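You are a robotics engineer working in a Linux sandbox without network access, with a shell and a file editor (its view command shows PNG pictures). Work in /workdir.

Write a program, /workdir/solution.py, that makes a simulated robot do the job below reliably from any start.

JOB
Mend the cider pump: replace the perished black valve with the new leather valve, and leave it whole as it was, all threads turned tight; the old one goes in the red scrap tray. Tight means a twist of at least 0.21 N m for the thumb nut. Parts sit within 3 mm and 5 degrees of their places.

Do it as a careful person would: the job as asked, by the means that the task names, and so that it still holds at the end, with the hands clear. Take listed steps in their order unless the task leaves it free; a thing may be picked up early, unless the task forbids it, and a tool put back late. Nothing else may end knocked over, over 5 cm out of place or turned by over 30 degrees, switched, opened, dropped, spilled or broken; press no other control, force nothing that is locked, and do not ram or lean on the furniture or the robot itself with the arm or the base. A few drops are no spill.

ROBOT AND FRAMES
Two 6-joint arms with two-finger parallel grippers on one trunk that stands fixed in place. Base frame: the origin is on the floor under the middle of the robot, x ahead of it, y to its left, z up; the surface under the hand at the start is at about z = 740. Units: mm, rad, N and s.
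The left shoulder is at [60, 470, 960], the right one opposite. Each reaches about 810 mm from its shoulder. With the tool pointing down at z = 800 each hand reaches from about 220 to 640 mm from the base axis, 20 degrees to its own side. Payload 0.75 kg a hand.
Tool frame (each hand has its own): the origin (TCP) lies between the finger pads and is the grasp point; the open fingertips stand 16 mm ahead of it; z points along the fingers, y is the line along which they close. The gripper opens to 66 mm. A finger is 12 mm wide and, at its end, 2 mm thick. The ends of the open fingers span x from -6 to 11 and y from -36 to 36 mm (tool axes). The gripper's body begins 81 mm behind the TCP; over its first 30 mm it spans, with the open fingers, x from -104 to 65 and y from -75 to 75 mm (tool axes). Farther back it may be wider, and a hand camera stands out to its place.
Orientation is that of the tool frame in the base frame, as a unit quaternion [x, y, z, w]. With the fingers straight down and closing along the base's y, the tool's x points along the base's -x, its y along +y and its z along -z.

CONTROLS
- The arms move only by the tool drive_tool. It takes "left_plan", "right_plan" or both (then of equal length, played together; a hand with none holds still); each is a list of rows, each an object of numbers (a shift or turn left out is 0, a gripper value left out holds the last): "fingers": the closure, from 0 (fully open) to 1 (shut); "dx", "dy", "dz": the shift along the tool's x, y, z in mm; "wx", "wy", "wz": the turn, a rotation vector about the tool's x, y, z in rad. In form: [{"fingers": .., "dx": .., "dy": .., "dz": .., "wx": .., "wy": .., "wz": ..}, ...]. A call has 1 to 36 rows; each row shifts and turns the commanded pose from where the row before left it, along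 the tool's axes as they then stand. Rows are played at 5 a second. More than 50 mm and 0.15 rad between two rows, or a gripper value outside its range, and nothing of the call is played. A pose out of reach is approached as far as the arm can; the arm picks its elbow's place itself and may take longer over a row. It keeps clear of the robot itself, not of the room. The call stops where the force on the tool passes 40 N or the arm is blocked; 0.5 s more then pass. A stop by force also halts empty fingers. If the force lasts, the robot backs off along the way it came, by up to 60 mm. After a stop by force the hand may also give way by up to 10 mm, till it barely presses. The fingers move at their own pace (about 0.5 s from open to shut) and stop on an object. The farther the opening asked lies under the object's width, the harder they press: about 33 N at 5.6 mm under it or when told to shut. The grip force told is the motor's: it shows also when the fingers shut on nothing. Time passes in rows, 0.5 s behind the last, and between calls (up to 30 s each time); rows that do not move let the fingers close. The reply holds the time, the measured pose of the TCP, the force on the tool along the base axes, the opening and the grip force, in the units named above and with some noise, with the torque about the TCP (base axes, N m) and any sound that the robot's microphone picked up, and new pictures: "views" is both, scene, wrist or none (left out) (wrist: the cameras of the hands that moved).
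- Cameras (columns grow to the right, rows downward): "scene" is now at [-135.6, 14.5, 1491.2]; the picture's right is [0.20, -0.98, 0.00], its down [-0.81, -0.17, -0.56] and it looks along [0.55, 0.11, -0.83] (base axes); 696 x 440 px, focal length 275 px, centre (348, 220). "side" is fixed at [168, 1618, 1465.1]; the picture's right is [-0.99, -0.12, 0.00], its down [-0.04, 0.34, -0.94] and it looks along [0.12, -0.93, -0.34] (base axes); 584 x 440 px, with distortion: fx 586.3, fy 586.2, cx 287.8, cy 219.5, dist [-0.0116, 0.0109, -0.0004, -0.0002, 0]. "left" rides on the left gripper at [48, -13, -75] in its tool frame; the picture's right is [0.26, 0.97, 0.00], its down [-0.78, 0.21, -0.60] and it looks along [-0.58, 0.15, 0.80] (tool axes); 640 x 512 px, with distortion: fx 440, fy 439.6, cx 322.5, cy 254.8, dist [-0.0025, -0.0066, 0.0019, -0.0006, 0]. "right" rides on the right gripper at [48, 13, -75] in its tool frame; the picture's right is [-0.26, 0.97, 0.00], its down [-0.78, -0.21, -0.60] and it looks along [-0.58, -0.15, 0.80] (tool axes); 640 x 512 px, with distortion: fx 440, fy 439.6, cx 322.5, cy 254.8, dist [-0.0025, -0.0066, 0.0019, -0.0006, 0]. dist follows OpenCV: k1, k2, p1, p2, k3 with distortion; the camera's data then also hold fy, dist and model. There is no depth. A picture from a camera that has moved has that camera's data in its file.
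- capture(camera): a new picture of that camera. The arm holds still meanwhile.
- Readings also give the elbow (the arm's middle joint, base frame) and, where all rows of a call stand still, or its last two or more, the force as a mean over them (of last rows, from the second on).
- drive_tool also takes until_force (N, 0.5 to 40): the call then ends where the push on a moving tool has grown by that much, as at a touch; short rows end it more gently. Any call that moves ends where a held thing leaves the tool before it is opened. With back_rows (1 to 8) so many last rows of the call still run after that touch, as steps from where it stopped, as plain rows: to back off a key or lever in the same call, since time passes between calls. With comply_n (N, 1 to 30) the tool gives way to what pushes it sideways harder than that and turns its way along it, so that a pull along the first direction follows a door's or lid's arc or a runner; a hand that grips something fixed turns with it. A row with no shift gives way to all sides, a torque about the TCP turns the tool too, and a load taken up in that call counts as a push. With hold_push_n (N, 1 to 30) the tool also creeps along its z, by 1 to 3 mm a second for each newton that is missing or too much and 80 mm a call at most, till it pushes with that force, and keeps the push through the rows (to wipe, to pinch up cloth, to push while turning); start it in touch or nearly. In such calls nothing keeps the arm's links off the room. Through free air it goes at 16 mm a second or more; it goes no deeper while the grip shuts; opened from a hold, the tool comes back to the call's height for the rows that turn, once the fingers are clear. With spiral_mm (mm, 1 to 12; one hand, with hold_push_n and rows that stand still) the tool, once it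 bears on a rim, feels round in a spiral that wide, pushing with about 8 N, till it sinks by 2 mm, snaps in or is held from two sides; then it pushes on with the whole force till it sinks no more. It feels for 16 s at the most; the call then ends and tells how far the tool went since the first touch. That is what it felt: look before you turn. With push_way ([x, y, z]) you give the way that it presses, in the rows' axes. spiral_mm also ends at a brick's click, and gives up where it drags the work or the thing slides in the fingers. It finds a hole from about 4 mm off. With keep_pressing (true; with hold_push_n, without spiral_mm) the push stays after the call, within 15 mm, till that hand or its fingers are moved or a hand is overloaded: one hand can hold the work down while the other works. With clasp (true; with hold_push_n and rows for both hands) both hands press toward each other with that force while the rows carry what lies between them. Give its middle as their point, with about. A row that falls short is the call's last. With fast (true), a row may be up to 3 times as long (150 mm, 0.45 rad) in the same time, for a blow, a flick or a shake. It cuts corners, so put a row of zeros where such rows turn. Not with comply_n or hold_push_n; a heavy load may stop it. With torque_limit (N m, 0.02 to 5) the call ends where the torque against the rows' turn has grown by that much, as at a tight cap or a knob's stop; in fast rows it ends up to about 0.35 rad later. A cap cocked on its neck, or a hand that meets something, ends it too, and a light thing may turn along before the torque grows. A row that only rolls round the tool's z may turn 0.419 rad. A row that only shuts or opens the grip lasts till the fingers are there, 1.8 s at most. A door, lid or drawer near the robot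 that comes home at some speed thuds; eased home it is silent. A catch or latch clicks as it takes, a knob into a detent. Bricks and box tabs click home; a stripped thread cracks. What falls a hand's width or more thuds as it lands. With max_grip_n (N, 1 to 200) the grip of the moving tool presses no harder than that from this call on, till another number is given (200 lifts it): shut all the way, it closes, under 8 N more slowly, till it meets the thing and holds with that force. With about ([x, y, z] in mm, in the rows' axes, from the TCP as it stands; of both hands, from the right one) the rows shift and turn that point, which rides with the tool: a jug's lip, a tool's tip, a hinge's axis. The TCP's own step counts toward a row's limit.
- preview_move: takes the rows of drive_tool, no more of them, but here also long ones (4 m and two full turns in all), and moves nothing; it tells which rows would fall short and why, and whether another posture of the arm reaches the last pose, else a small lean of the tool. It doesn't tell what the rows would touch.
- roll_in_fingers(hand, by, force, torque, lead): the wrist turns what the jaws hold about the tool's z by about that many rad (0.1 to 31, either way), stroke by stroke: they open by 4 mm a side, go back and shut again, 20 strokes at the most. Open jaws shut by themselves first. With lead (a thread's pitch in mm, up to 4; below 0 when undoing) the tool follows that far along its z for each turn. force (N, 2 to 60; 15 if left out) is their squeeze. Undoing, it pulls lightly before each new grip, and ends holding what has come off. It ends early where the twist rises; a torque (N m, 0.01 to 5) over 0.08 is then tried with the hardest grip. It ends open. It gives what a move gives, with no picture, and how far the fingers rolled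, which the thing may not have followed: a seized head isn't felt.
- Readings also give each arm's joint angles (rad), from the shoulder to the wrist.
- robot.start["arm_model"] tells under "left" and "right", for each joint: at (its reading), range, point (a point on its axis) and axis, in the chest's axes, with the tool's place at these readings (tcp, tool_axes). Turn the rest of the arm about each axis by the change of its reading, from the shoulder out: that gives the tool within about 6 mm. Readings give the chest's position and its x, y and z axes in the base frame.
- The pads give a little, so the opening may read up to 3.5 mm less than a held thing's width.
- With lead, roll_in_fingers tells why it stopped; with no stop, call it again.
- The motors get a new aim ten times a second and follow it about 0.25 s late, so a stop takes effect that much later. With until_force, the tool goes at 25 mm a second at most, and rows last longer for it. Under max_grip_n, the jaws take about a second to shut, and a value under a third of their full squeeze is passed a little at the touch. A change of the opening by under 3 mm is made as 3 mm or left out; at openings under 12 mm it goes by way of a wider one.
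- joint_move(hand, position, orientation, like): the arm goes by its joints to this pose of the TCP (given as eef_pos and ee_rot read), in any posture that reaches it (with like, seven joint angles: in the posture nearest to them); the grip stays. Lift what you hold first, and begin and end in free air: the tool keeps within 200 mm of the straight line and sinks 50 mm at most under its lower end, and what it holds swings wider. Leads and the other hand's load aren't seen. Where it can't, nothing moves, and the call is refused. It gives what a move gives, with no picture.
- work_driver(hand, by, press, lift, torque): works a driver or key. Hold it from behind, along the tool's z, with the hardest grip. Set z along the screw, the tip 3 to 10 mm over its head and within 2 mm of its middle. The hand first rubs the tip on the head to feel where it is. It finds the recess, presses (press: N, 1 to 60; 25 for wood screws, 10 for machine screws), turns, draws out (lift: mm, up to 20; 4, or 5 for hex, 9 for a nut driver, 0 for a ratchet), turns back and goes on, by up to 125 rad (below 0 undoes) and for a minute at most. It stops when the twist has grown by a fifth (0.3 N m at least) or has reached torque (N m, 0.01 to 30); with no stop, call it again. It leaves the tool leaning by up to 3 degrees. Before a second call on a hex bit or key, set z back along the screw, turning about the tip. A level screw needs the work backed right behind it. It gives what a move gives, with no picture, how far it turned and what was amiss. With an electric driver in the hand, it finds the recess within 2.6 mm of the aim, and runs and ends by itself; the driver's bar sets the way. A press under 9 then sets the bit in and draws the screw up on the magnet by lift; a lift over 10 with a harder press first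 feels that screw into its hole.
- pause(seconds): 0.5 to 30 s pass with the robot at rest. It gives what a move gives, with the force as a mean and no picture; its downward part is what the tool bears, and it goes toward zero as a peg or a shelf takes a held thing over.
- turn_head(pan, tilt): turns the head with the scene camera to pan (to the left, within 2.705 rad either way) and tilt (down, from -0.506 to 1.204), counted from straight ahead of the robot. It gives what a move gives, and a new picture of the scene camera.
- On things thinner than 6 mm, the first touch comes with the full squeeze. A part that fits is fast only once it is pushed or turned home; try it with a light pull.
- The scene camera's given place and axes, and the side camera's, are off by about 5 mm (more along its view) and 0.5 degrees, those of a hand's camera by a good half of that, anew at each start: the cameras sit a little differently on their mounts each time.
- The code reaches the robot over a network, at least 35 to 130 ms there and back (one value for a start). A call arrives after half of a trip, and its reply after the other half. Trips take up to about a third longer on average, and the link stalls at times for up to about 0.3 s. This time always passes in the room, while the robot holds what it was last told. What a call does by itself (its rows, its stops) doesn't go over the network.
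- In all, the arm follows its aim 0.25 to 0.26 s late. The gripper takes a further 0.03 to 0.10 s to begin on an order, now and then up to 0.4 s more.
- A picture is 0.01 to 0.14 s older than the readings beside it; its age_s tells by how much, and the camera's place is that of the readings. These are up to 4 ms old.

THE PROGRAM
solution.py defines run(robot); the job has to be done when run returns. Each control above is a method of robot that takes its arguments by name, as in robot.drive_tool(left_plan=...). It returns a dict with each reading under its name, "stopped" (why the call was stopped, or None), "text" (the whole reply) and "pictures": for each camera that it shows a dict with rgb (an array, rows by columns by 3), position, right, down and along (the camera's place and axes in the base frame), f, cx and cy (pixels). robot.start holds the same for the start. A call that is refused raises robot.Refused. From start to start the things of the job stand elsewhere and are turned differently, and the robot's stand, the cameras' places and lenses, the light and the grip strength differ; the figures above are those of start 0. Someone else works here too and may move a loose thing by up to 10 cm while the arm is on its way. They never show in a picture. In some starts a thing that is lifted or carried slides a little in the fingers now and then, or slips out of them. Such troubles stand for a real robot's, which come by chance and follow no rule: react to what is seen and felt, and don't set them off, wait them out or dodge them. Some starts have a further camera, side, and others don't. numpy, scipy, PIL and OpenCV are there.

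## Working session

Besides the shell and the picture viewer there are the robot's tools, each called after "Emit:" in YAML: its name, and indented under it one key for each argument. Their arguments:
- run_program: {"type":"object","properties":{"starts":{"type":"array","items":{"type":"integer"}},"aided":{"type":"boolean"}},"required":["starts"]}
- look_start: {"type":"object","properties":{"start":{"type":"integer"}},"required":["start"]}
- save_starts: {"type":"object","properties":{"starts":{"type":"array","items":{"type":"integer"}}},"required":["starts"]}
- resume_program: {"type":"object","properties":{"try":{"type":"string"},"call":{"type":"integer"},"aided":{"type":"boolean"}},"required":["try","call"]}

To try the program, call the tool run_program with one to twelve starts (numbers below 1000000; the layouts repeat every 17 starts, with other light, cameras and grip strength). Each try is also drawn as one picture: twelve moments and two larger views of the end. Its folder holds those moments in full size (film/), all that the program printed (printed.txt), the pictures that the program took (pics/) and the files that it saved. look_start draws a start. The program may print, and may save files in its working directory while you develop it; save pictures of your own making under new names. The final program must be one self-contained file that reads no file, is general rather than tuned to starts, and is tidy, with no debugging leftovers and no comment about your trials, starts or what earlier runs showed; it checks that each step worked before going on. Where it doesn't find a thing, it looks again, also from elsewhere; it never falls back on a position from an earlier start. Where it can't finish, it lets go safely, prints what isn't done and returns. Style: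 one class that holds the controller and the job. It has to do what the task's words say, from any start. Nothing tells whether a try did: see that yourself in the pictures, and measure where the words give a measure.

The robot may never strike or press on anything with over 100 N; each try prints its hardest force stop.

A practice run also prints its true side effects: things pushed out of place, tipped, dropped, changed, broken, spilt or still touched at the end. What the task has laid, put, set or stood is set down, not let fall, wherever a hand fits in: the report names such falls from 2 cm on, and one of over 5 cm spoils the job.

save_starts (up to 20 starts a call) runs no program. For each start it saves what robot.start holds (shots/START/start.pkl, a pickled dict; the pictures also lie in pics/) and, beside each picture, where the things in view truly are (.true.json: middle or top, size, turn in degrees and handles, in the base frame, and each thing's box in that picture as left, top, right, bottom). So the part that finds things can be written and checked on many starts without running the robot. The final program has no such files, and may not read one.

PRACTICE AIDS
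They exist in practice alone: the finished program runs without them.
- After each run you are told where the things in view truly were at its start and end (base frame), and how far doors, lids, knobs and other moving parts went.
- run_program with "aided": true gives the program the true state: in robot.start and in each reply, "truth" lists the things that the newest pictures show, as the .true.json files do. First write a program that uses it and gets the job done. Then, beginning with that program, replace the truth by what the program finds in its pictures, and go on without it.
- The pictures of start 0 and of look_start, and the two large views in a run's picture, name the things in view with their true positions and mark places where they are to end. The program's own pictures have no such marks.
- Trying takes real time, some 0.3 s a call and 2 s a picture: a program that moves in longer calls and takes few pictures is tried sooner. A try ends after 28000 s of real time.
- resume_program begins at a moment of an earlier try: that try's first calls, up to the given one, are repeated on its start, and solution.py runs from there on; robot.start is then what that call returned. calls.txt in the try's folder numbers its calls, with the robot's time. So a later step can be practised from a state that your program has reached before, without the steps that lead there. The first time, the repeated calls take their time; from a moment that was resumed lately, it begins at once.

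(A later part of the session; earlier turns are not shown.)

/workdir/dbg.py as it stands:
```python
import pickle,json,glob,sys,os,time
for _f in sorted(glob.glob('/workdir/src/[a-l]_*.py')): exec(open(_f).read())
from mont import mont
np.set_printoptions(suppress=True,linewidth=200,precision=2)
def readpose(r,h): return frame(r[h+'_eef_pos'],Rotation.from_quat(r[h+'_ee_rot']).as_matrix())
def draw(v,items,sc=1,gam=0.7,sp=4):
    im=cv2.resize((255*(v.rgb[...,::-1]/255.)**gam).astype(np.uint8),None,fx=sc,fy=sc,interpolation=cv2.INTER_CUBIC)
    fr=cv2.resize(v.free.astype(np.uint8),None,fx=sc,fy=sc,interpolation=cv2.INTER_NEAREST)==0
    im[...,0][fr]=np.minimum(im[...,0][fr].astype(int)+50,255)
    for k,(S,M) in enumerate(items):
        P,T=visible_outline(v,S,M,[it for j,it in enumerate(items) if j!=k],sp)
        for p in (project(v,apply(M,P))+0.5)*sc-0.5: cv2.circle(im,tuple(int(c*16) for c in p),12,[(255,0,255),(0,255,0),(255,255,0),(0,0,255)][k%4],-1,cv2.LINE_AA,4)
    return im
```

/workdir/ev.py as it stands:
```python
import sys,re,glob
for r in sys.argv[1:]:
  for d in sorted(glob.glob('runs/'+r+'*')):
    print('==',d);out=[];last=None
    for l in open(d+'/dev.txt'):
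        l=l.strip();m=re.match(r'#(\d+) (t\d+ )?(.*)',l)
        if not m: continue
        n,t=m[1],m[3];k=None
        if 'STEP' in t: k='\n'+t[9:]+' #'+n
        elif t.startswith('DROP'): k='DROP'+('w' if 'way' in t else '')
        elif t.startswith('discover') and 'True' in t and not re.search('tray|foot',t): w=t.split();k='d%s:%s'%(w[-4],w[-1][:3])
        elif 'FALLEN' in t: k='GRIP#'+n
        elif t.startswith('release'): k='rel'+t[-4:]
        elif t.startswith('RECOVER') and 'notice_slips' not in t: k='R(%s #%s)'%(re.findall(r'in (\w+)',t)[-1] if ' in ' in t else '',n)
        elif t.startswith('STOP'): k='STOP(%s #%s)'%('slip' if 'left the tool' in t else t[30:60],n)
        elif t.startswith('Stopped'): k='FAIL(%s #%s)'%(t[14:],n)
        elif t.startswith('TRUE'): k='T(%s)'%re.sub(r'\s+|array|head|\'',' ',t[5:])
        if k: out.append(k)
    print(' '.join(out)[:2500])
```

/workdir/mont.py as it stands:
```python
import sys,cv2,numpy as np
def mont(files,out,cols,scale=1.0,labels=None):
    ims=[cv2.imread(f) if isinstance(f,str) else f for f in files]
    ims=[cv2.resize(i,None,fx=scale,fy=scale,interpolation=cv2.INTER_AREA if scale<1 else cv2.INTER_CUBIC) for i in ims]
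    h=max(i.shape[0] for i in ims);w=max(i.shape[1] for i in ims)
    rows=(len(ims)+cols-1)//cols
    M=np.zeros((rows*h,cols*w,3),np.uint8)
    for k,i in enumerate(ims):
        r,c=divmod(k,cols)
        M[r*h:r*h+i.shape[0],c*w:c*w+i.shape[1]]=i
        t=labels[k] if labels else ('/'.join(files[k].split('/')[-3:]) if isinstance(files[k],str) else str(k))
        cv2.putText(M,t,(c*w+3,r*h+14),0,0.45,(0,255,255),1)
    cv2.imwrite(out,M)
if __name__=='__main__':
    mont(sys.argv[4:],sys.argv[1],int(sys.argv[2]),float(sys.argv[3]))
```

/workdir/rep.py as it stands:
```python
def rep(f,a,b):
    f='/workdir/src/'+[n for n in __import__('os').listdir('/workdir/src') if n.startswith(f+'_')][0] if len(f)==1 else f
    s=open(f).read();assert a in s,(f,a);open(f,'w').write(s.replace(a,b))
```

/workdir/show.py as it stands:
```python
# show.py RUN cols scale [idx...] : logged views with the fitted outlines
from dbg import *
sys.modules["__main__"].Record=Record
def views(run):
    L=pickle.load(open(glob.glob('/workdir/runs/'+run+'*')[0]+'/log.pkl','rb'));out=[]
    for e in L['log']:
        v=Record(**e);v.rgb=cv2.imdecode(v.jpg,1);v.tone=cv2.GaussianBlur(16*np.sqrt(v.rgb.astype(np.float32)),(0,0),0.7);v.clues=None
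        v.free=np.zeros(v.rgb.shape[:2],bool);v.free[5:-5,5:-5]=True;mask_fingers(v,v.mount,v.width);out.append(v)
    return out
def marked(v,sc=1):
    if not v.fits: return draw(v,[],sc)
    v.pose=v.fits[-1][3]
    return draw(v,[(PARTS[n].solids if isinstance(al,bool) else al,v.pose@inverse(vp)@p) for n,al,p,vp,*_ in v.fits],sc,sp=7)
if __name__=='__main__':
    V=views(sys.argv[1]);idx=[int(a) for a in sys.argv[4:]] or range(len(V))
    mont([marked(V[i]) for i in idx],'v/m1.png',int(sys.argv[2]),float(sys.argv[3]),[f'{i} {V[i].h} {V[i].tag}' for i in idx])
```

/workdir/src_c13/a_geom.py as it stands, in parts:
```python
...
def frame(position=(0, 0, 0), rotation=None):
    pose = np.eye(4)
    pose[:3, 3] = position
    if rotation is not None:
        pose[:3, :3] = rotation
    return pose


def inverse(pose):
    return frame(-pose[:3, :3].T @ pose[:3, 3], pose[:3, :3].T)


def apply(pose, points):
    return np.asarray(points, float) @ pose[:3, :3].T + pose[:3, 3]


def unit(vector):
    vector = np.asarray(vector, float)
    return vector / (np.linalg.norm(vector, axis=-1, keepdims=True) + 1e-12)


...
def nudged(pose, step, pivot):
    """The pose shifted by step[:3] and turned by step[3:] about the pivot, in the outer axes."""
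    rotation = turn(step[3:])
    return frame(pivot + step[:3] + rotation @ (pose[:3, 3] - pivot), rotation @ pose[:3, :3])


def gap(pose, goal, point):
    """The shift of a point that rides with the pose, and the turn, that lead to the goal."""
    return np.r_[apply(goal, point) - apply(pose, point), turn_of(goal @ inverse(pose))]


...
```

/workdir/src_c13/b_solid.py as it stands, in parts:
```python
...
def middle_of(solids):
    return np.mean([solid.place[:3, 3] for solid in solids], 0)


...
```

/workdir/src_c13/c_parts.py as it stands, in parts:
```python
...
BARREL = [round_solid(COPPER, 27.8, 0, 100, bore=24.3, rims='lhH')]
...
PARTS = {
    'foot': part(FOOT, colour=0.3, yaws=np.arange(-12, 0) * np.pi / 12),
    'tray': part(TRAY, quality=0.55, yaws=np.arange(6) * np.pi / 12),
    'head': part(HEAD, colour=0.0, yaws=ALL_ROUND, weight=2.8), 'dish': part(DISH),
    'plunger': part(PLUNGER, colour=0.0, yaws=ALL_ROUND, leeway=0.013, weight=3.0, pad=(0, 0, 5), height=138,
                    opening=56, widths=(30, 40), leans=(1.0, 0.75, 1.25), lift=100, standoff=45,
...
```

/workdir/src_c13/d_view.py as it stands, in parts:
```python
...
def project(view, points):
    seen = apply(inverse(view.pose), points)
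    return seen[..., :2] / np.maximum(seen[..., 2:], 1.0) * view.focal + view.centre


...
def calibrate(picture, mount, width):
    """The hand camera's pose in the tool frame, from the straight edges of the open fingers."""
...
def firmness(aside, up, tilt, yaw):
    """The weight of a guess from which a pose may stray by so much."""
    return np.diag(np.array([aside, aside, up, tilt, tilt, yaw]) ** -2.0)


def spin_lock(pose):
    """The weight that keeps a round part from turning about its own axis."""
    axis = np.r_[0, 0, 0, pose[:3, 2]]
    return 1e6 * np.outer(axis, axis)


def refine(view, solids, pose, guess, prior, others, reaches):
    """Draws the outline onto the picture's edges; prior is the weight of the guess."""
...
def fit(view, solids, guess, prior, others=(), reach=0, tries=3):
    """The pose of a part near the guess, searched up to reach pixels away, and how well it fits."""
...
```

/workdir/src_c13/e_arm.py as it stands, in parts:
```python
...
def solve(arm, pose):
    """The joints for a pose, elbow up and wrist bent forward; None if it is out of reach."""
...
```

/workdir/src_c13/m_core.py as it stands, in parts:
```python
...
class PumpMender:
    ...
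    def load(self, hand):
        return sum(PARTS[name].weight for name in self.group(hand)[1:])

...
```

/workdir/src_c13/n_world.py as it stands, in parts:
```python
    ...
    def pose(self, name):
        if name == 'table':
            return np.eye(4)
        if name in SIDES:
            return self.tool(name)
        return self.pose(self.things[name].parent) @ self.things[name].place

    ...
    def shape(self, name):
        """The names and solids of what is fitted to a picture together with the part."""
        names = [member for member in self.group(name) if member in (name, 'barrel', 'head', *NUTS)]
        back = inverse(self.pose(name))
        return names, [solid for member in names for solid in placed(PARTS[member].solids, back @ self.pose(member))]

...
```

```bash
cd /workdir && cat > e12.py <<'E'
from rep import rep
rep('d',"""    best = refine(view, solids, best.pose, guess, prior, others, (5, 4, 3, 2.5))
""","""    best = refine(view, solids, best.pose, guess, prior, others, (5, 4, 3, 2.5))
    while best.count > 400 and best.quality < 0.75:  # a large outline may have stuck with only a part of it in place
        again = refine(view, solids, best.pose, guess, prior, others, (20, 14, 10, 8, 6, 4, 3, 2.5))
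        if again.quality < best.quality + 0.02:
            break
        best = again
""")
E
python3 e12.py; cat rep.py lg.py; python3 ev.py 044 | grep -v "^$" | grep -E "==|R\(|STOP|GRIP" | cut -c1-260
```

```text
def rep(f,a,b):
    f='/workdir/src/'+[n for n in __import__('os').listdir('/workdir/src') if n.startswith(f+'_')][0] if len(f)==1 else f
    s=open(f).read();assert a in s,(f,a);open(f,'w').write(s.replace(a,b))
import sys,re,glob
d=glob.glob('runs/'+sys.argv[1]+'*')[0];a,b=int(sys.argv[2]),int(sys.argv[3]);pat=sys.argv[4] if len(sys.argv)>4 else '.'
for l in open(d+'/dev.txt'):
    m=re.match(r'\s*#(\d+) (t\d+ )?(.*)',l)
    if m and a<=int(m[1])<=b and re.search(pat,m[3]):
        t=m[3]
        if t.startswith('RECOVER'): t=t[:20]+str(re.findall(r'in (\w+)',t))
        print(m[1],re.sub(r'\s+',' ',t).replace('.0,',',').replace('.0]',']').replace('[ ','[')[:135])
== runs/044_start200
14 second nut #743 STOP(and): the torque grew by the a #849) 
15 first nut #870 STOP(nd): the torque grew by the am #888) STOP(nd): the torque grew by the am #930) STOP(nd): the torque grew by the am #971) 
16 second nut #1003 STOP(and): the torque grew by the a #1032) 
== runs/044_start201
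7 new valve #429 R(inspect #456) rel0.00 d180:3.1 d40:0.0 rel0.00 
11 second nut #711 R(bring #725) rel0.00 
14 second nut #870 STOP(nd): the torque grew by the am #1034) 
15 first nut #1053 STOP(nd): the torque grew by the am #1068) 
16 second nut #1092 STOP(nd): the torque grew by the am #1103) 
== runs/044_start202
6 old valve #351 rel0.00 R(sight #397) d180:0.0 d40:0.0 d180:0.0 d40:0.0 rel0.00 
14 second nut #765 STOP(nd): the torque grew by the am #858) 
15 first nut #879 STOP(nd): the torque grew by the am #894) STOP(nd): the torque grew by the am #921) 
16 second nut #940 STOP(nd): the torque grew by the am #954) 
== runs/044_start203
4 barrel #274 STOP(slip #296) 
12 first nut #614 STOP(slip #628) d180:1.5 d40:1.5 GRIP#634 rel0.50 d180:0.0 d40:0.0 
14 second nut #781 STOP(and): the torque grew by the a #876) 
15 first nut #899 STOP(nd): the torque grew by the am #917) 
16 second nut #939 STOP(and): the torque grew by the a #949) 
== runs/044_start204
0 search #0 d420:0.0 R(sight #20) R(calibrate_cameras #24) R(calibrate_cameras #25) R(calibrate_cameras #26) R(calibrate_cameras #27) R(calibrate_cameras #28) R(calibrate_cameras #29) R(calibrate_cameras #30) R(calibrate_cameras #31) R(calibrate_cameras #32) R
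== runs/044_start205
14 second nut #1142 STOP(and): the torque grew by the a #1702) STOP(and): the torque grew by the a #1734) STOP(and): the torque grew by the a #1777) 
15 first nut #1801 STOP(nd): the torque grew by the am #1815) 
16 second nut #1837 STOP(and): the torque grew by the a #1849) STOP(and): the torque grew by the a #1891) STOP(and): the torque grew by the a #1917) 
== runs/044_start206
14 second nut #738 STOP(and): the torque grew by the a #837) 
15 first nut #857 STOP(nd): the torque grew by the am #870) 
16 second nut #897 STOP(and): the torque grew by the a #909) 
== runs/044_start207
14 second nut #905 STOP(and): the torque grew by the a #1019) R(centre #1039) STOP(and): the torque grew by the a #1063) 
15 first nut #1083 STOP(and): the torque grew by the a #1095) 
16 second nut #1125 STOP(and): the torque grew by the a #1137) 
== runs/044_start208
14 second nut #796 STOP(nd): the torque grew by the am #929) 
15 first nut #951 STOP(nd): the torque grew by the am #965) STOP(nd): the torque grew by the am #992) 
16 second nut #1013 STOP(nd): the torque grew by the am #1025) 
== runs/044_start209
14 second nut #781 STOP(nd): the torque grew by the am #959) 
15 first nut #975 STOP(nd): the torque grew by the am #991) 
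16 second nut #1009 STOP(nd): the torque grew by the am #1031) 
== runs/044_start210
9 barrel #514 R(pass_gate #673) rel0.00 R(sight #697) d420:0.0 rel0.00 R(pass_gate #904) rel0.00 rel0.00 
14 second nut #1362 R(centre #1437) STOP(nd): the torque grew by the am #1529) STOP(nd): the torque grew by the am #1562) STOP(nd): the torque grew by the am #1600) 
15 first nut #1624 STOP(nd): the torque grew by the am #1639) STOP(nd): the torque grew by the am #1671) 
16 second nut #1688 STOP(nd): the torque grew by the am #1701) 
== runs/044_start211
14 second nut #729 STOP(and): the torque grew by the a #829) 
15 first nut #858 STOP(nd): the torque grew by the am #871) 
16 second nut #899 STOP(and): the torque grew by the a #914) 
```

```bash
cd /workdir && cat > t63.py <<'E'
from dbg import *
out=[]
for d in sorted(glob.glob('runs/04[234]*')):
    for h in('left','right'):
        try: J=json.load(open(d+'/pics/000_%s.json'%h))
        except Exception as e: continue
        if not out: print(J.keys())
        J['rgb']=cv2.imread(d+'/pics/000_%s.png'%h)[...,::-1]
        L=open(d+'/calls.txt').readline()
        s=1 if h=='left' else -1
        R=np.column_stack([(0.26*s,.97,0),(-.78,.21*s,-.6),(-.58,.15*s,.8)]);M=frame((48,-13*s,-75),Rotation.from_matrix(R).as_matrix())
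        m,q=calibrate(J,M,65.9);out.append((round(q,2),d[5:],h,np.round(m[:3,3]-M[:3,3],1)))
for o in sorted(out,key=lambda o:o[0])[:8]: print(o)
print(len(out),np.median([o[0] for o in out]))
E
OMP_NUM_THREADS=1 python3 t63.py
```

```text
dict_keys(['position', 'right', 'down', 'along', 'f', 'cx', 'cy', 'fy', 'dist', 'model', 'age_s'])
(np.float64(0.78), '043_start116', 'right', array([-6.3, -3.4,  4.7]))
(np.float64(0.78), '044_start208', 'right', array([-6.8, -2. ,  6.6]))
(np.float64(0.81), '043_start115', 'right', array([-3.5,  0.6,  3.4]))
(np.float64(0.81), '044_start201', 'right', array([-1.2, -2.1,  4.3]))
(np.float64(0.82), '042_start30', 'left', array([-1.7,  3.3,  4.6]))
(np.float64(0.83), '042_start15', 'right', array([-3.5, -1.9,  3.1]))
(np.float64(0.83), '044_start204', 'right', array([-0. , -2.1,  4.2]))
(np.float64(0.84), '042_start24', 'left', array([ 0.1, -1. ,  3.3]))
72 0.91
```

```bash
cd /workdir && python3 lg.py 044_start210 440 700 | cut -c1-150
```

```text
440 v58 plunger ok q0.88 c0.72 n220 d [0.3 1. -0.5] tilt 1.0 
440 take new valve left lean 0.60 merit 1.04 to [404.3 69.8 782. ]
442 went left [430.4 303.5 809.1] off [-3.5 2.5 -1.7] 4s
443 v59 new valve ok q0.94 c0.42 n215 d [4.2 2.1 -0.3] tilt 0.2 
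444 settle x0 [1. -0.6 2.3] [-0.1 -0.4 -0.2]
445 v60 new valve ok q0.88 c0.32 n249 d [-0.5 -0.3 0.1] tilt 0.3 
447 settle x1 [0.3 0.8 -0.9] [-0.3 -0.2 0. ]
449 clamp left new valve 24.5 33.1
453 slide to 22 x4: 21.7 aside [0.1 -0. -0.5] [-0. 0.] F [2.2, -0.6, -5.2]
454 v61 new valve ok q0.92 c0.33 n230 d [-0.2 -0. 0.3] tilt 1.1 
457 went left [398.5 67.4 838.6] off [-0.4 -3. 1.9] 9s
458 v62 new valve ok q0.87 c0.26 n231 d [-0.1 -0.1 0.2] tilt 1.0 
459 went right [320. -127.3 955.5] off [0. 1.4 -0.9] 5s
460 v63 foot ok q0.73 c0.59 n464 d [-1.6 -1.9 -0.6] tilt 0.2 
460 v63 new valve ok q0.76 c0.14 n51 d [0.5 -0.5 -1.6] tilt 0.6 
461 went right [480.8 -83.9 928.4] off [-0.9 -0.2 1.7] 4s
462 v64 foot ok q0.78 c0.64 n452 d [-1.7 3.6 -1. ] tilt 0.8 
462 v64 new valve ok q0.78 c0.21 n69 d [-0.4 -0.4 0.8] tilt 0.2 
462 gate new valve (15, 7, 1, 'foot')
464 slide to 17 x2: 14.9 aside [-0.4 0.3 -1.7] [0.2 -0.5] F [-3.3, 6.2, 1.7]
464 settle x0 [0.2 -0.5 0.1] [-0.4 0.3 -1.7]
466 slide to 1 x2: 0.8 aside [-0.3 0.2 -1.9] [0. 1.5] F [-4.2, 8.9, 3.4]
467 v65 foot ok q0.74 c0.63 n460 d [-0.4 1.2 -1.1] tilt 0.5 
467 v65 new valve ok q0.83 c0.26 n28 d [0.5 0.2 0.9] tilt 1.0 
467 rise 2.1
467 release new valve tilt 0.00
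471 v66 foot ok q0.78 c0.65 n507 d [-0.2 0.2 -0. ] tilt 0.2 
471 v66 new valve ok q0.93 c0.32 n49 d [0.1 0.3 0.2] tilt 0.0 
471 === STEP 8 guard
473 went left [300. 380. 1060.] off [-1.4 0.2 -2.2] 6s
474 went right [169.9 -112.3 988.1] off [-0.8 -2. -1.9] 5s
475 v67 barrel ok q0.92 c0.84 n143 d [-1.7 1.5 0.9] tilt 0.1 
477 went right [300. -380. 1060.] off [-0.6 -0.4 -2.7] 4s
478 went left [157.7 418.8 1025.2] off [1.3 -2.3 1.5] 2s
479 v68 plunger ok q0.88 c0.68 n227 d [-0.4 -0.2 0.4] tilt 1.0 
479 take guard right lean 0.75 merit 0.94 to [404.2 69.8 786. ]
481 went left [300. 380. 1060.] off [-1.4 0.1 -1.5] 2s
482 went right [383.8 -194.4 805. ] off [1. -1. 1.5] 4s
483 v69 guard ok q0.84 c1.00 n306 d [3.3 -1.5 1.8] tilt 0.3 
484 settle x0 [-0.6 1.1 0.3] [0.2 0.1 0.3]
485 v70 guard ok q0.87 c1.00 n367 d [-0.1 -0.2 0.2] tilt 0.3 
489 settle x3 [-0.2 0.5 -1. ] [0.4 -0.1 -0.1]
491 clamp right guard 43.5 32.8
493 slide to 22 x2: 22.3 aside [0.1 0.8 -1.1] [-1.3 -0.9] F [2.8, 2, -5.6]
494 v71 guard ok q0.85 c1.00 n399 d [0.2 -0.5 0.1] tilt 1.1 
497 went right [401.7 68.6 846.3] off [-0.1 -1.4 -0.1] 9s
498 v72 guard ok q0.87 c1.00 n404 d [-0.9 -0.3 0.2] tilt 0.7 
499 went left [347.2 200.2 910. ] off [2.2 -1.4 -1.1] 6s
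500 v73 foot ok q0.86 c0.49 n478 d [0.9 -0.4 -0.4] tilt 0.2 
500 v73 guard ok q0.91 c1.00 n108 d [0.4 -0.1 -1. ] tilt 0.6 
502 went left [482.2 183.2 1042.9] off [-0.1 0.1 -1.4] 6s
503 v74 foot ok q0.86 c0.72 n504 d [-0.9 -1.6 -2.9] tilt 0.5 
503 v74 guard ok q0.91 c1.00 n82 d [0.1 -0.3 -0.2] tilt 0.4 
503 gate guard (18, 8, 1, 'foot')
504 slide to 20 x1: 20.4 aside [-0.2 -0.2 -0.6] [-0.6 -0.2] F [-0.7, -0.9, 1.1]
506 settle x2 [0.1 0.1 -1.5] [-0.1 -0.4 -0.5]
509 slide to 1 x3: 0.0 aside [0.4 -0.8 -0.9] [0.6 0.8] F [-2.7, -6.6, 2]
510 v75 foot ok q0.86 c0.78 n496 d [-0.2 -1.4 -1.9] tilt 0.5 
510 v75 guard ok q0.87 c1.00 n80 d [-0.2 0.3 0.3] tilt 1.2 
510 rise 0.8
510 release guard tilt 0.00
514 v76 foot ok q0.87 c0.76 n527 d [-0.4 -1.3 -1.8] tilt 0.5 
514 v76 guard ok q0.92 c1.00 n110 d [0.4 -0.2 0.1] tilt 0.0 
514 === STEP 9 barrel
515 went right [300. -380. 1060.] off [0.4 0. -0.6] 5s
516 went left [157.3 418.6 1025.5] off [2.1 -1.4 1.6] 6s
517 v77 plunger ok q0.88 c0.70 n230 d [-1.6 -1.4 0.8] tilt 0.9 
519 went left [300. 380. 1060.] off [1.5 -0.1 -0.2] 2s
520 went right [168.2 -111. 989. ] off [-0.6 -0.7 1.1] 4s
521 v78 barrel ok q0.95 c0.84 n139 d [0.2 0. -0.3] tilt 0.1 
521 take barrel left lean 1.15 merit 0.85 to [404. 70. 786.]
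523 went right [300. -380. 1060.] off [2.7 0.9 0.6] 4s
524 went left [280.8 -24.8 850.7] off [-0.3 -0.6 -0.8] 6s
525 v79 barrel ok q0.96 c0.88 n87 d [0.8 -0.8 0.9] tilt 0.2 
526 settle x0 [-0.3 -1.1 0.5] [-0.1 -0.5 -0.3]
527 v80 barrel ok q0.96 c0.86 n99 d [-0.2 0.2 0.3] tilt 0.3 
529 settle x1 [-0.6 0.6 -0.3] [-0. 0.1 -0.6]
531 clamp left barrel 55.2 33.4
534 slide to 22 x3: 22.0 aside [-0.1 0. 0.2] [-1.3 1.4] F [1, -1, -5.7]
535 v81 barrel ok q0.91 c0.81 n96 d [0.1 -0.6 0.2] tilt 0.3 
538 went left [402.9 73.9 917.1] off [1. -0.6 -0.7] 8s
539 v82 barrel ok q0.93 c0.73 n96 d [-0. 0.1 -0. ] tilt 0.2 
540 went right [328.5 -37. 915.3] off [-1.8 -0.9 1.5] 5s
541 v83 foot ok q0.81 c0.71 n575 d [-0.6 0.2 0.8] tilt 0.1 
541 v83 barrel ok q0.89 c0.85 n173 d [1.6 0. -1.7] tilt 2.3 
542 went right [465.4 -47.2 915.3] off [0.4 0.6 -1.5] 4s
543 v84 foot ok q0.74 c0.78 n410 d [-0.7 1.5 -1.5] tilt 0.4 
543 v84 barrel BAD q0.31 c0.89 n187 d [-0.8 -1. 0.6] tilt 1.8 
543 gate barrel (32, 23, 14, 'guard')
544 slide to 34 x1: 34.1 aside [0.8 0.1 1. ] [1.3 1.3] F [-0.5, 2.4, -4.4]
550 settle x6 [0.8 0.1 0.6] [0.4 0.1 1.1]
553 slide to 14 x3: 13.7 aside [0.1 -0.7 1.2] [1.4 -0.5] F [-4.8, 2.6, -1.9]
554 v85 foot ok q0.74 c0.77 n404 d [-0.4 0.9 -0.7] tilt 0.3 
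554 v85 barrel ok q0.83 c0.82 n182 d [-0.1 -1.7 2.7] tilt 2.1 
554 rise 17.3
554 gate barrel (11, 3.5, -2, 'foot')
554 slide to 13 x0: 13.7 aside [0.1 -0.7 1.2] [1.5 0.4] F [-4.8, 2.6, -1.9]
556 settle x2 [0.1 0.3 1.8] [-0.1 0.1 1.6]
560 slide to -2 x4: 5.8 aside [1.6 -0.9 1.4] [-1.3 2. ] F [-3, 3.6, 4.8]
563 slide to 21 x3: 20.8 aside [1.1 -0.1 3.2] [0.8 1. ] F [-1.6, 0.3, -5.6]
564 went right [463.1 -47.5 898.1] off [0.9 -0.8 0.4] 2s
565 v86 foot ok q0.72 c0.68 n430 d [-0.2 0.4 0. ] tilt 0.2 
565 v86 barrel ok q0.80 c0.82 n196 d [0. -3.3 3.8] tilt 1.4 
566 went right [326.2 -37.2 898.1] off [-1.3 1.6 -0.4] 4s
567 v87 foot ok q0.82 c0.59 n584 d [-0. -0.6 0.8] tilt 0.3 
567 v87 barrel BAD q0.56 c0.78 n187 d [-0.8 1.4 -0.7] tilt 1.7 
571 slide to 13 x4: 10.9 aside [-0.8 -0.3 2. ] [-0.5 0.4] F [-3.8, 3, -1.8]
577 settle x6 [-0.9 0.6 -0.4] [-1. -0.2 2.1]
581 slide to -2 x4: 8.0 aside [0.3 -0.6 3.3] [-1.9 5.1] F [-2.5, 0.2, 3.5]
584 slide to 21 x3: 20.7 aside [-0.6 -0.2 6.1] [0.9 0.6] F [-1.4, 0, -7.2]
585 went right [304.2 -16.4 898.1] off [1. -0.1 0.7] 3s
586 v88 foot ok q0.79 c0.68 n610 d [-1.7 -0.5 0.6] tilt 0.6 
586 v88 barrel ok q0.89 c0.82 n166 d [-0.7 4.3 -4.2] tilt 2.0 
587 went right [462.4 -46. 898.1] off [1.1 0.9 0. ] 5s
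588 v89 foot ok q0.75 c0.71 n432 d [-0.1 1.2 -0.7] tilt 0.3 
588 v89 barrel BAD q0.51 c0.84 n184 d [-1.1 -0.9 0.8] tilt 1.4 
589 slide to 13 x1: 13.8 aside [-0.1 -0.6 7.2] [-0.4 -0.2] F [-4.4, 2.6, -2.4]
590 settle x1 [-0.3 -0. -0.8] [-0.3 -0.1 7.9]
595 slide to -2 x5: 5.4 aside [0.7 -0.5 7.9] [-1.8 3.9] F [-4.9, 3.4, 6.1]
597 slide to 21 x2: 20.4 aside [-0.4 -0.2 8.9] [0.3 1.6] F [1.9, -2.3, -11.2]
598 v90 foot ok q0.71 c0.68 n432 d [0.1 0.4 -0.3] tilt 0.2 
598 v90 barrel ok q0.78 c0.82 n188 d [-1.2 1.1 2.2] tilt 2.5 
599 went right [324.8 -35.4 898.1] off [0.8 -0. 2. ] 5s
600 v91 foot ok q0.80 c0.63 n581 d [0. -0.2 0. ] tilt 0.1 
600 v91 barrel ok q0.66 c0.80 n188 d [-0.1 0. 0.1] tilt 2.7 
601 slide to 13 x1: 13.9 aside [-0.9 -0.2 7.4] [-0. -0.4] F [-4.6, 3.7, -2.6]
607 settle x6 [0. 0.6 -0.8] [-1.1 -0.1 8. ]
611 slide to -2 x4: 6.3 aside [0.5 1. 9.7] [-1.4 6.1] F [-3.4, 1.4, 4.2]
613 slide to 21 x2: 20.1 aside [-0. 0.2 10.1] [-0.4 1.4] F [2.5, -2.3, -10.9]
614 went right [305.8 -16.2 898.1] off [1.6 -0.9 -2. ] 3s
615 v92 foot ok q0.79 c0.69 n619 d [-1.4 -0.3 0.4] tilt 0.5 
615 v92 barrel ok q0.78 c0.81 n169 d [-0.1 5.8 -2. ] tilt 3.7 
616 went right [464. -45.8 898.1] off [-0.6 0.8 0.4] 5s
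617 v93 foot ok q0.73 c0.67 n435 d [-0.2 0.9 -0.4] tilt 0.3 
617 v93 barrel BAD q0.49 c0.84 n184 d [-1. -0.9 0.7] tilt 3.6 
618 slide to 13 x1: 14.0 aside [-1.7 -0.4 12.6] [-0.5 1.3] F [-2.6, 0.4, -2.1]
624 settle x6 [-0.7 1.1 -0.2] [-0.4 0.2 13.6]
628 slide to -2 x4: 5.0 aside [0.4 -1. 12.8] [-1.2 4.9] F [3.6, -2, 1.2]
631 slide to 21 x3: 21.5 aside [0.1 0.3 15.2] [-0.2 0.8] F [-2.2, 2, -5]
632 v94 foot ok q0.71 c0.68 n433 d [0. 0.7 0.1] tilt 0.2 
632 v94 barrel ok q0.71 c0.80 n192 d [-0. 1.9 4.4] tilt 4.0 
633 went right [304.3 -13.7 898.1] off [0. 1.1 0.8] 5s
634 v95 foot ok q0.78 c0.70 n607 d [-0.6 -0.3 0. ] tilt 0.2 
634 v95 barrel BAD q0.45 c0.76 n180 d [-0.7 1.4 -0.5] tilt 4.1 
636 slide to 13 x2: 12.1 aside [-1.5 -0.7 14.2] [1. -0.7] F [-5.8, 4, -2]
642 settle x6 [0.1 0.9 1. ] [-0.5 0.5 15.1]
645 slide to -2 x3: 8.1 aside [0. -1.3 14.5] [-0.5 5.2] F [-0.1, -1.1, 2.1]
647 slide to 21 x2: 20.8 aside [0.6 0.3 14.8] [0.2 0.2] F [-2.6, 0.8, -5.8]
648 went right [276.6 35.1 898.1] off [0. 0.2 0.1] 3s
649 v96 foot ok q0.80 c0.64 n584 d [0.2 1.2 -0.9] tilt 0.1 
649 v96 barrel ok q0.85 c0.80 n159 d [-0.4 6.2 -3.4] tilt 3.2 
651 went right [402.8 -36.1 925.3] off [1.6 -2.9 0.6] 6s
652 v97 foot ok q0.81 c0.79 n460 d [0.9 -0.2 0.9] tilt 0.5 
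652 v97 barrel ok q0.75 c0.74 n184 d [-1.3 -0.6 0.9] tilt 2.3 
653 slide to 13 x1: 13.5 aside [-1.1 -0.6 14.6] [0.6 -1.1] F [-4.8, 1.9, -1.2]
659 settle x6 [-0.8 0.9 -0.6] [-0.5 -0.3 14.3]
663 slide to -2 x4: 5.5 aside [0.8 1. 15.3] [-0. 6.3] F [-3.4, 0.6, 6.6]
665 slide to 21 x2: 20.1 aside [0.2 -0.1 16.2] [0.2 0.9] F [3.6, -1.6, -11.4]
666 v98 foot ok q0.80 c0.85 n444 d [-0.6 0.3 0.5] tilt 0.3 
666 v98 barrel ok q0.77 c0.67 n190 d [1.2 0. 1.6] tilt 1.7 
668 went right [278.1 35.8 898.1] off [-0.4 0.6 0.6] 6s
669 v99 foot ok q0.82 c0.75 n589 d [0.3 0.1 -0.6] tilt 0.2 
669 v99 barrel BAD q0.44 c0.78 n170 d [-0.1 2.3 -1. ] tilt 2.1 
673 slide to 42 x4: 42.2 aside [-0.2 -0.2 16.4] [0.9 0.7] F [1.7, -0.7, -10.7]
673 RECOVER None ['n.py"['pass_gate', 'pass_gate']
675 went right [300. -380. 1060.] off [0.9 0.8 -1.2] 9s
677 went left [286. -33.2 858.8] off [0.7 -0.6 0.7] 8s
678 v100 barrel ok q0.97 c0.61 n110 d [0.7 4.7 -0.9] tilt 2.0 
679 settle x0 [0.9 -0.5 -0.5] [-0. -0.1 0. ]
684 slide to -14 x5: 0.5 aside [1. -0.2 -1.9] [-1.2 3.3] F [-5, 6.7, 9.2]
684 release barrel tilt 0.00
688 v101 barrel ok q0.99 c0.75 n107 d [0.3 2.8 0.4] tilt 0.2 
689 went left [155.6 417.7 1026.3] off [-0.6 0.2 -1.2] 7s
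690 v102 plunger ok q0.87 c0.68 n234 d [-0.7 0.1 -0.3] tilt 1.1 
691 went left [300. 380. 1060.] off [0.1 -0.3 -0. ] 3s
692 went right [170.7 -75. 989.7] off [-1.9 -2.8 2.4] 4s
693 v103 barrel ok q0.86 c0.85 n139 d [0.3 0. -2.2] tilt 0.2 
693 take barrel left lean 0.90 merit 1.04 to [404. 70.7 786. ]
695 went right [300. -380. 1060.] off [0.8 -0.9 1.5] 4s
696 went left [296.4 4.3 862. ] off [-3.9 -1.9 -0.7] 5s
697 v104 barrel BAD q0.36 c0.36 n228 d [-6.2 22.1 12.6] tilt 2.5 
697 v104 barrel BAD q0.56 c0.63 n159 d [-26.5 10.3 9.6] tilt 3.2 
697 RECOVER barrel ['on.['approach', 'sight']
699 went left [300. 380. 1060.] off [1.8 -0.5 -1.3] 5s
700 went right [171. -74.9 987.5] off [2. -0.4 -1.7] 4s
```

```bash
cd /workdir && cat > t64.py <<'E'
from show import *
def crop(v,name,sc=2.4,sz=260):
    f=[f for f in v.fits if f[0]==name][-1]
    v.pose=f[3];c=project(v,apply(f[2],(0,0,PARTS[name].top/2)))
    a=draw(v,[],sc);b=marked(v,sc)
    x0,y0=[int(np.clip(c[i]-sz/2,0,v.rgb.shape[1-i]-sz)*sc) for i in(0,1)];n=int(sz*sc)
    return b[y0:y0+n,x0:x0+n][::-1,::-1].copy()
if __name__=='__main__':
    V=views(sys.argv[1]);idx=list(map(int,sys.argv[3:]))
    mont([crop(V[i],sys.argv[2]) for i in idx],'v/m1.png',3,1.0,[str(i) for i in idx])
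E
python3 t64.py 044_start210 barrel 83 84 86 87 92 93
```

```text
(no output)
```

View /workdir/v/m1.png

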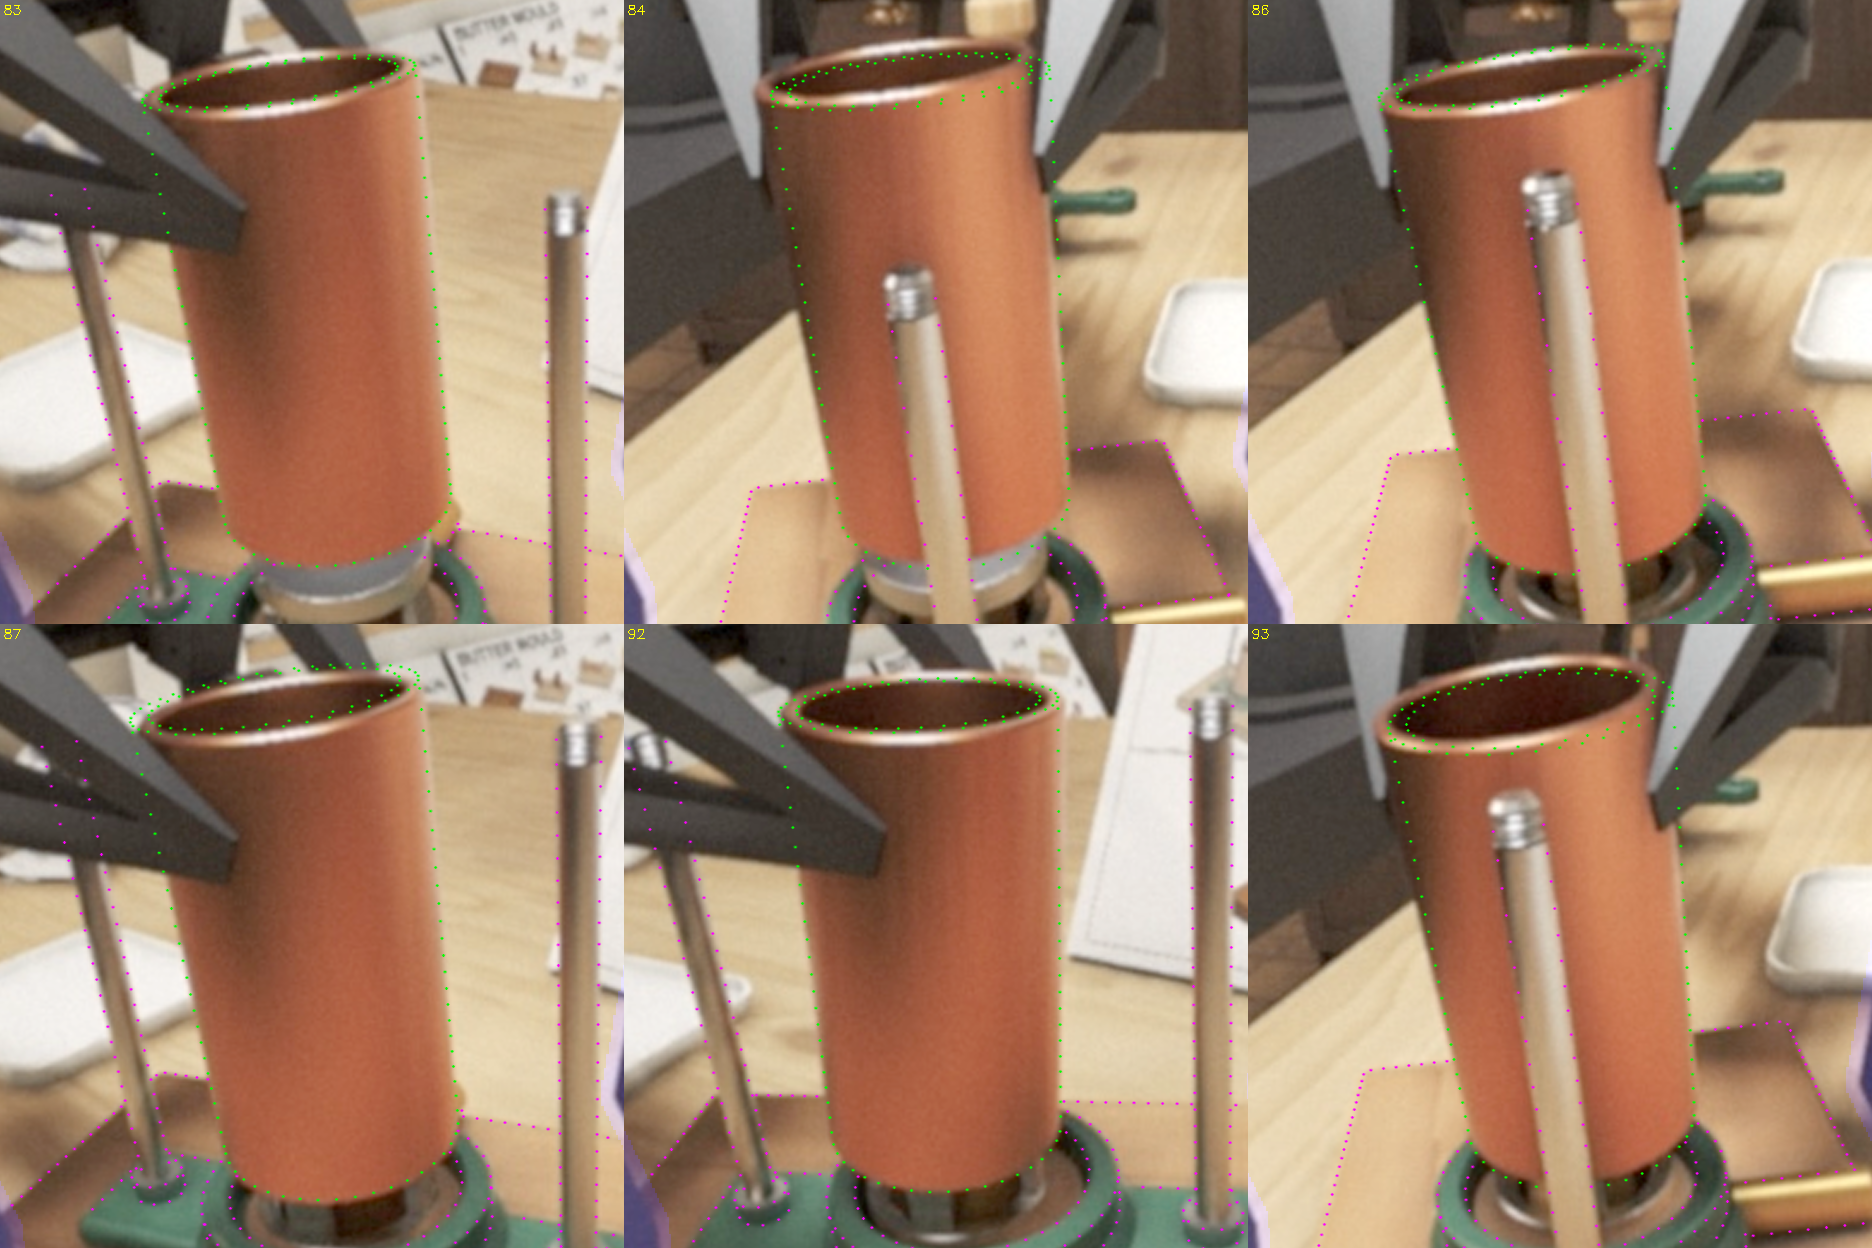

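```bash
cd /workdir && cat > t65.py <<'E'
from show import *
V=views('044_start210')
def others(v,name): return [(PARTS[k].solids,v.world[k]) for k in v.world if k not in(name,'dish')]+[(t.solids,p) for t,p in v.hiding]
def show(P,F): P=inverse(F)@P;return 'bottom %s top %s'%(P[:3,3],apply(P,(0,0,100)))
for a,b in ((83,84),(86,87),(88,89),(90,91),(92,93),(94,95),(96,97)):
    out=[]
    for i in(a,b):
        v=V[i];f=v.fits[-1];v.pose=f[3];F=v.fits[0][2];F=v.pose@inverse(v.fits[0][3])@F
        g=V[a].world['barrel'];pr=firmness(3,3,.025,.08)+spin_lock(g)
        r=fit(v,BARREL,g,pr,others(v,'barrel'),24);out.append(r)
        C=np.linalg.inv(r.weight)
        print(i,'q%.2f'%r.quality,show(r.pose,F),'sd',np.sqrt(np.diag(C))[:3],np.degrees(np.sqrt(np.diag(C))[3:5]),'ray',unit(r.pose[:3,3]-v.pose[:3,3]),' logged',show(f[2],F))
    m=middle_of(BARREL)
    step=np.linalg.solve(out[0].weight+out[1].weight-pr,out[1].weight@gap(out[0].pose,out[1].pose,m))
    P=nudged(out[0].pose,step,apply(out[0].pose,m))
    print('   joint',show(P,F),[round(refine(V[i],BARREL,P,P,1e7*np.eye(6),others(V[i],'barrel'),(3,)).quality,2) for i in(a,b)])
E
OMP_NUM_THREADS=1 python3 t65.py
```

```text
83 q0.84 bottom [ 1.11  1.34 85.49] top [ -0.35   1.49 185.48] sd [0.42 0.5  0.22] [0.3 0.3] ray [ 0.5   0.67 -0.54]  logged bottom [ 0.7   2.07 83.89] top [ -1.93   5.14 183.81]
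84 q0.78 bottom [ 2.75  1.05 87.35] top [  1.74   0.24 187.35] sd [0.36 0.56 0.2 ] [0.29 0.24] ray [-0.38  0.75 -0.55]  logged bottom [ 0.71  0.76 83.75] top [ -1.32   3.1  183.71]
   joint bottom [ 1.66  0.83 86.44] top [  0.11   0.04 186.43] [0.69, 0.71]
86 q0.81 bottom [ 3.78 -2.53 70.9 ] top [  2.82  -4.89 170.87] sd [0.34 0.53 0.19] [0.29 0.23] ray [-0.38  0.74 -0.55]  logged bottom [ 3.8  -2.55 70.9 ] top [  2.88  -4.9  170.87]
87 q0.90 bottom [ 1.53 -2.02 67.96] top [ -1.17  -0.51 167.91] sd [0.37 0.46 0.19] [0.27 0.27] ray [ 0.5   0.67 -0.54]  logged bottom [ 2.16 -2.61 70.74] top [  0.78  -5.21 170.69]
   joint bottom [ 2.41 -3.14 69.62] top [  0.47  -4.8  169.59] [0.66, 0.82]
88 q0.88 bottom [-4.78  0.4  63.09] top [ -2.34   2.99 163.03] sd [0.45 0.42 0.22] [0.26 0.33] ray [ 0.62  0.56 -0.55]  logged bottom [-4.76  0.44 63.07] top [ -2.44   3.03 163.01]
89 q0.80 bottom [-2.54 -0.03 66.3 ] top [ -3.35  -0.86 166.3 ] sd [0.37 0.56 0.21] [0.3  0.25] ray [-0.38  0.74 -0.55]  logged bottom [-3.54 -0.37 64.64] top [ -1.5    1.04 164.61]
   joint bottom [-3.87 -0.57 65.13] top [ -2.51  -0.95 165.12] [0.74, 0.62]
90 q0.77 bottom [-2.85 -2.17 68.64] top [ -1.6   -6.33 168.54] sd [0.4  0.58 0.22] [0.3  0.25] ray [-0.39  0.74 -0.55]  logged bottom [-2.9  -2.2  68.63] top [ -1.69  -6.36 168.53]
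91 q0.87 bottom [-4.07 -1.32 68.13] top [ -1.12  -1.64 168.09] sd [0.38 0.48 0.22] [0.29 0.27] ray [ 0.49  0.68 -0.55]  logged bottom [-2.56 -2.07 70.1 ] top [ -0.78  -6.43 169.99]
   joint bottom [-2.75 -2.51 69.07] top [  0.24  -5.47 168.99] [0.69, 0.68]
92 q0.79 bottom [-5.31  3.09 64.7 ] top [  0.31   4.87 164.53] sd [0.47 0.47 0.22] [0.29 0.34] ray [ 0.62  0.57 -0.54]  logged bottom [-5.44  3.06 64.71] top [  0.79   5.01 164.49]
93 q0.74 bottom [-3.59  2.75 68.03] top [ -1.15  -0.45 167.95] sd [0.38 0.57 0.23] [0.3  0.26] ray [-0.37  0.75 -0.55]  logged bottom [-4.73  1.96 66.71] top [  1.56   2.74 166.51]
   joint bottom [-4.14  2.07 66.89] top [ -0.52  -0.16 166.8 ] [0.52, 0.6]
94 q0.71 bottom [-4.6   1.07 71.91] top [ -0.71  -4.78 171.67] sd [0.37 0.57 0.22] [0.31 0.24] ray [-0.38  0.75 -0.53]  logged bottom [-4.64  1.07 71.9 ] top [ -0.71  -4.79 171.65]
95 q0.83 bottom [-6.15  1.76 68.81] top [ -2.16  -0.22 168.71] sd [0.52 0.51 0.22] [0.27 0.29] ray [ 0.63  0.56 -0.54]  logged bottom [-5.66  1.77 72.38] top [ -2.13  -4.39 172.12]
   joint bottom [-5.53  0.69 70.76] top [ -1.44  -4.79 170.53] [0.64, 0.67]
96 q0.85 bottom [-7.15  2.26 63.84] top [ -1.81   3.95 163.69] sd [0.56 0.31 0.23] [0.24 0.37] ray [ 0.79  0.25 -0.56]  logged bottom [-7.12  2.27 63.86] top [ -1.83   3.91 163.71]
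97 q0.78 bottom [-4.45  0.49 65.82] top [ -2.34   0.42 165.8 ] sd [0.26 0.7  0.34] [0.28 0.19] ray [-0.    0.69 -0.72]  logged bottom [-6.33  1.12 65.26] top [ -2.4    0.84 165.18]
   joint bottom [-6.73  1.19 64.71] top [ -3.52   1.12 164.66] [0.63, 0.75]
```

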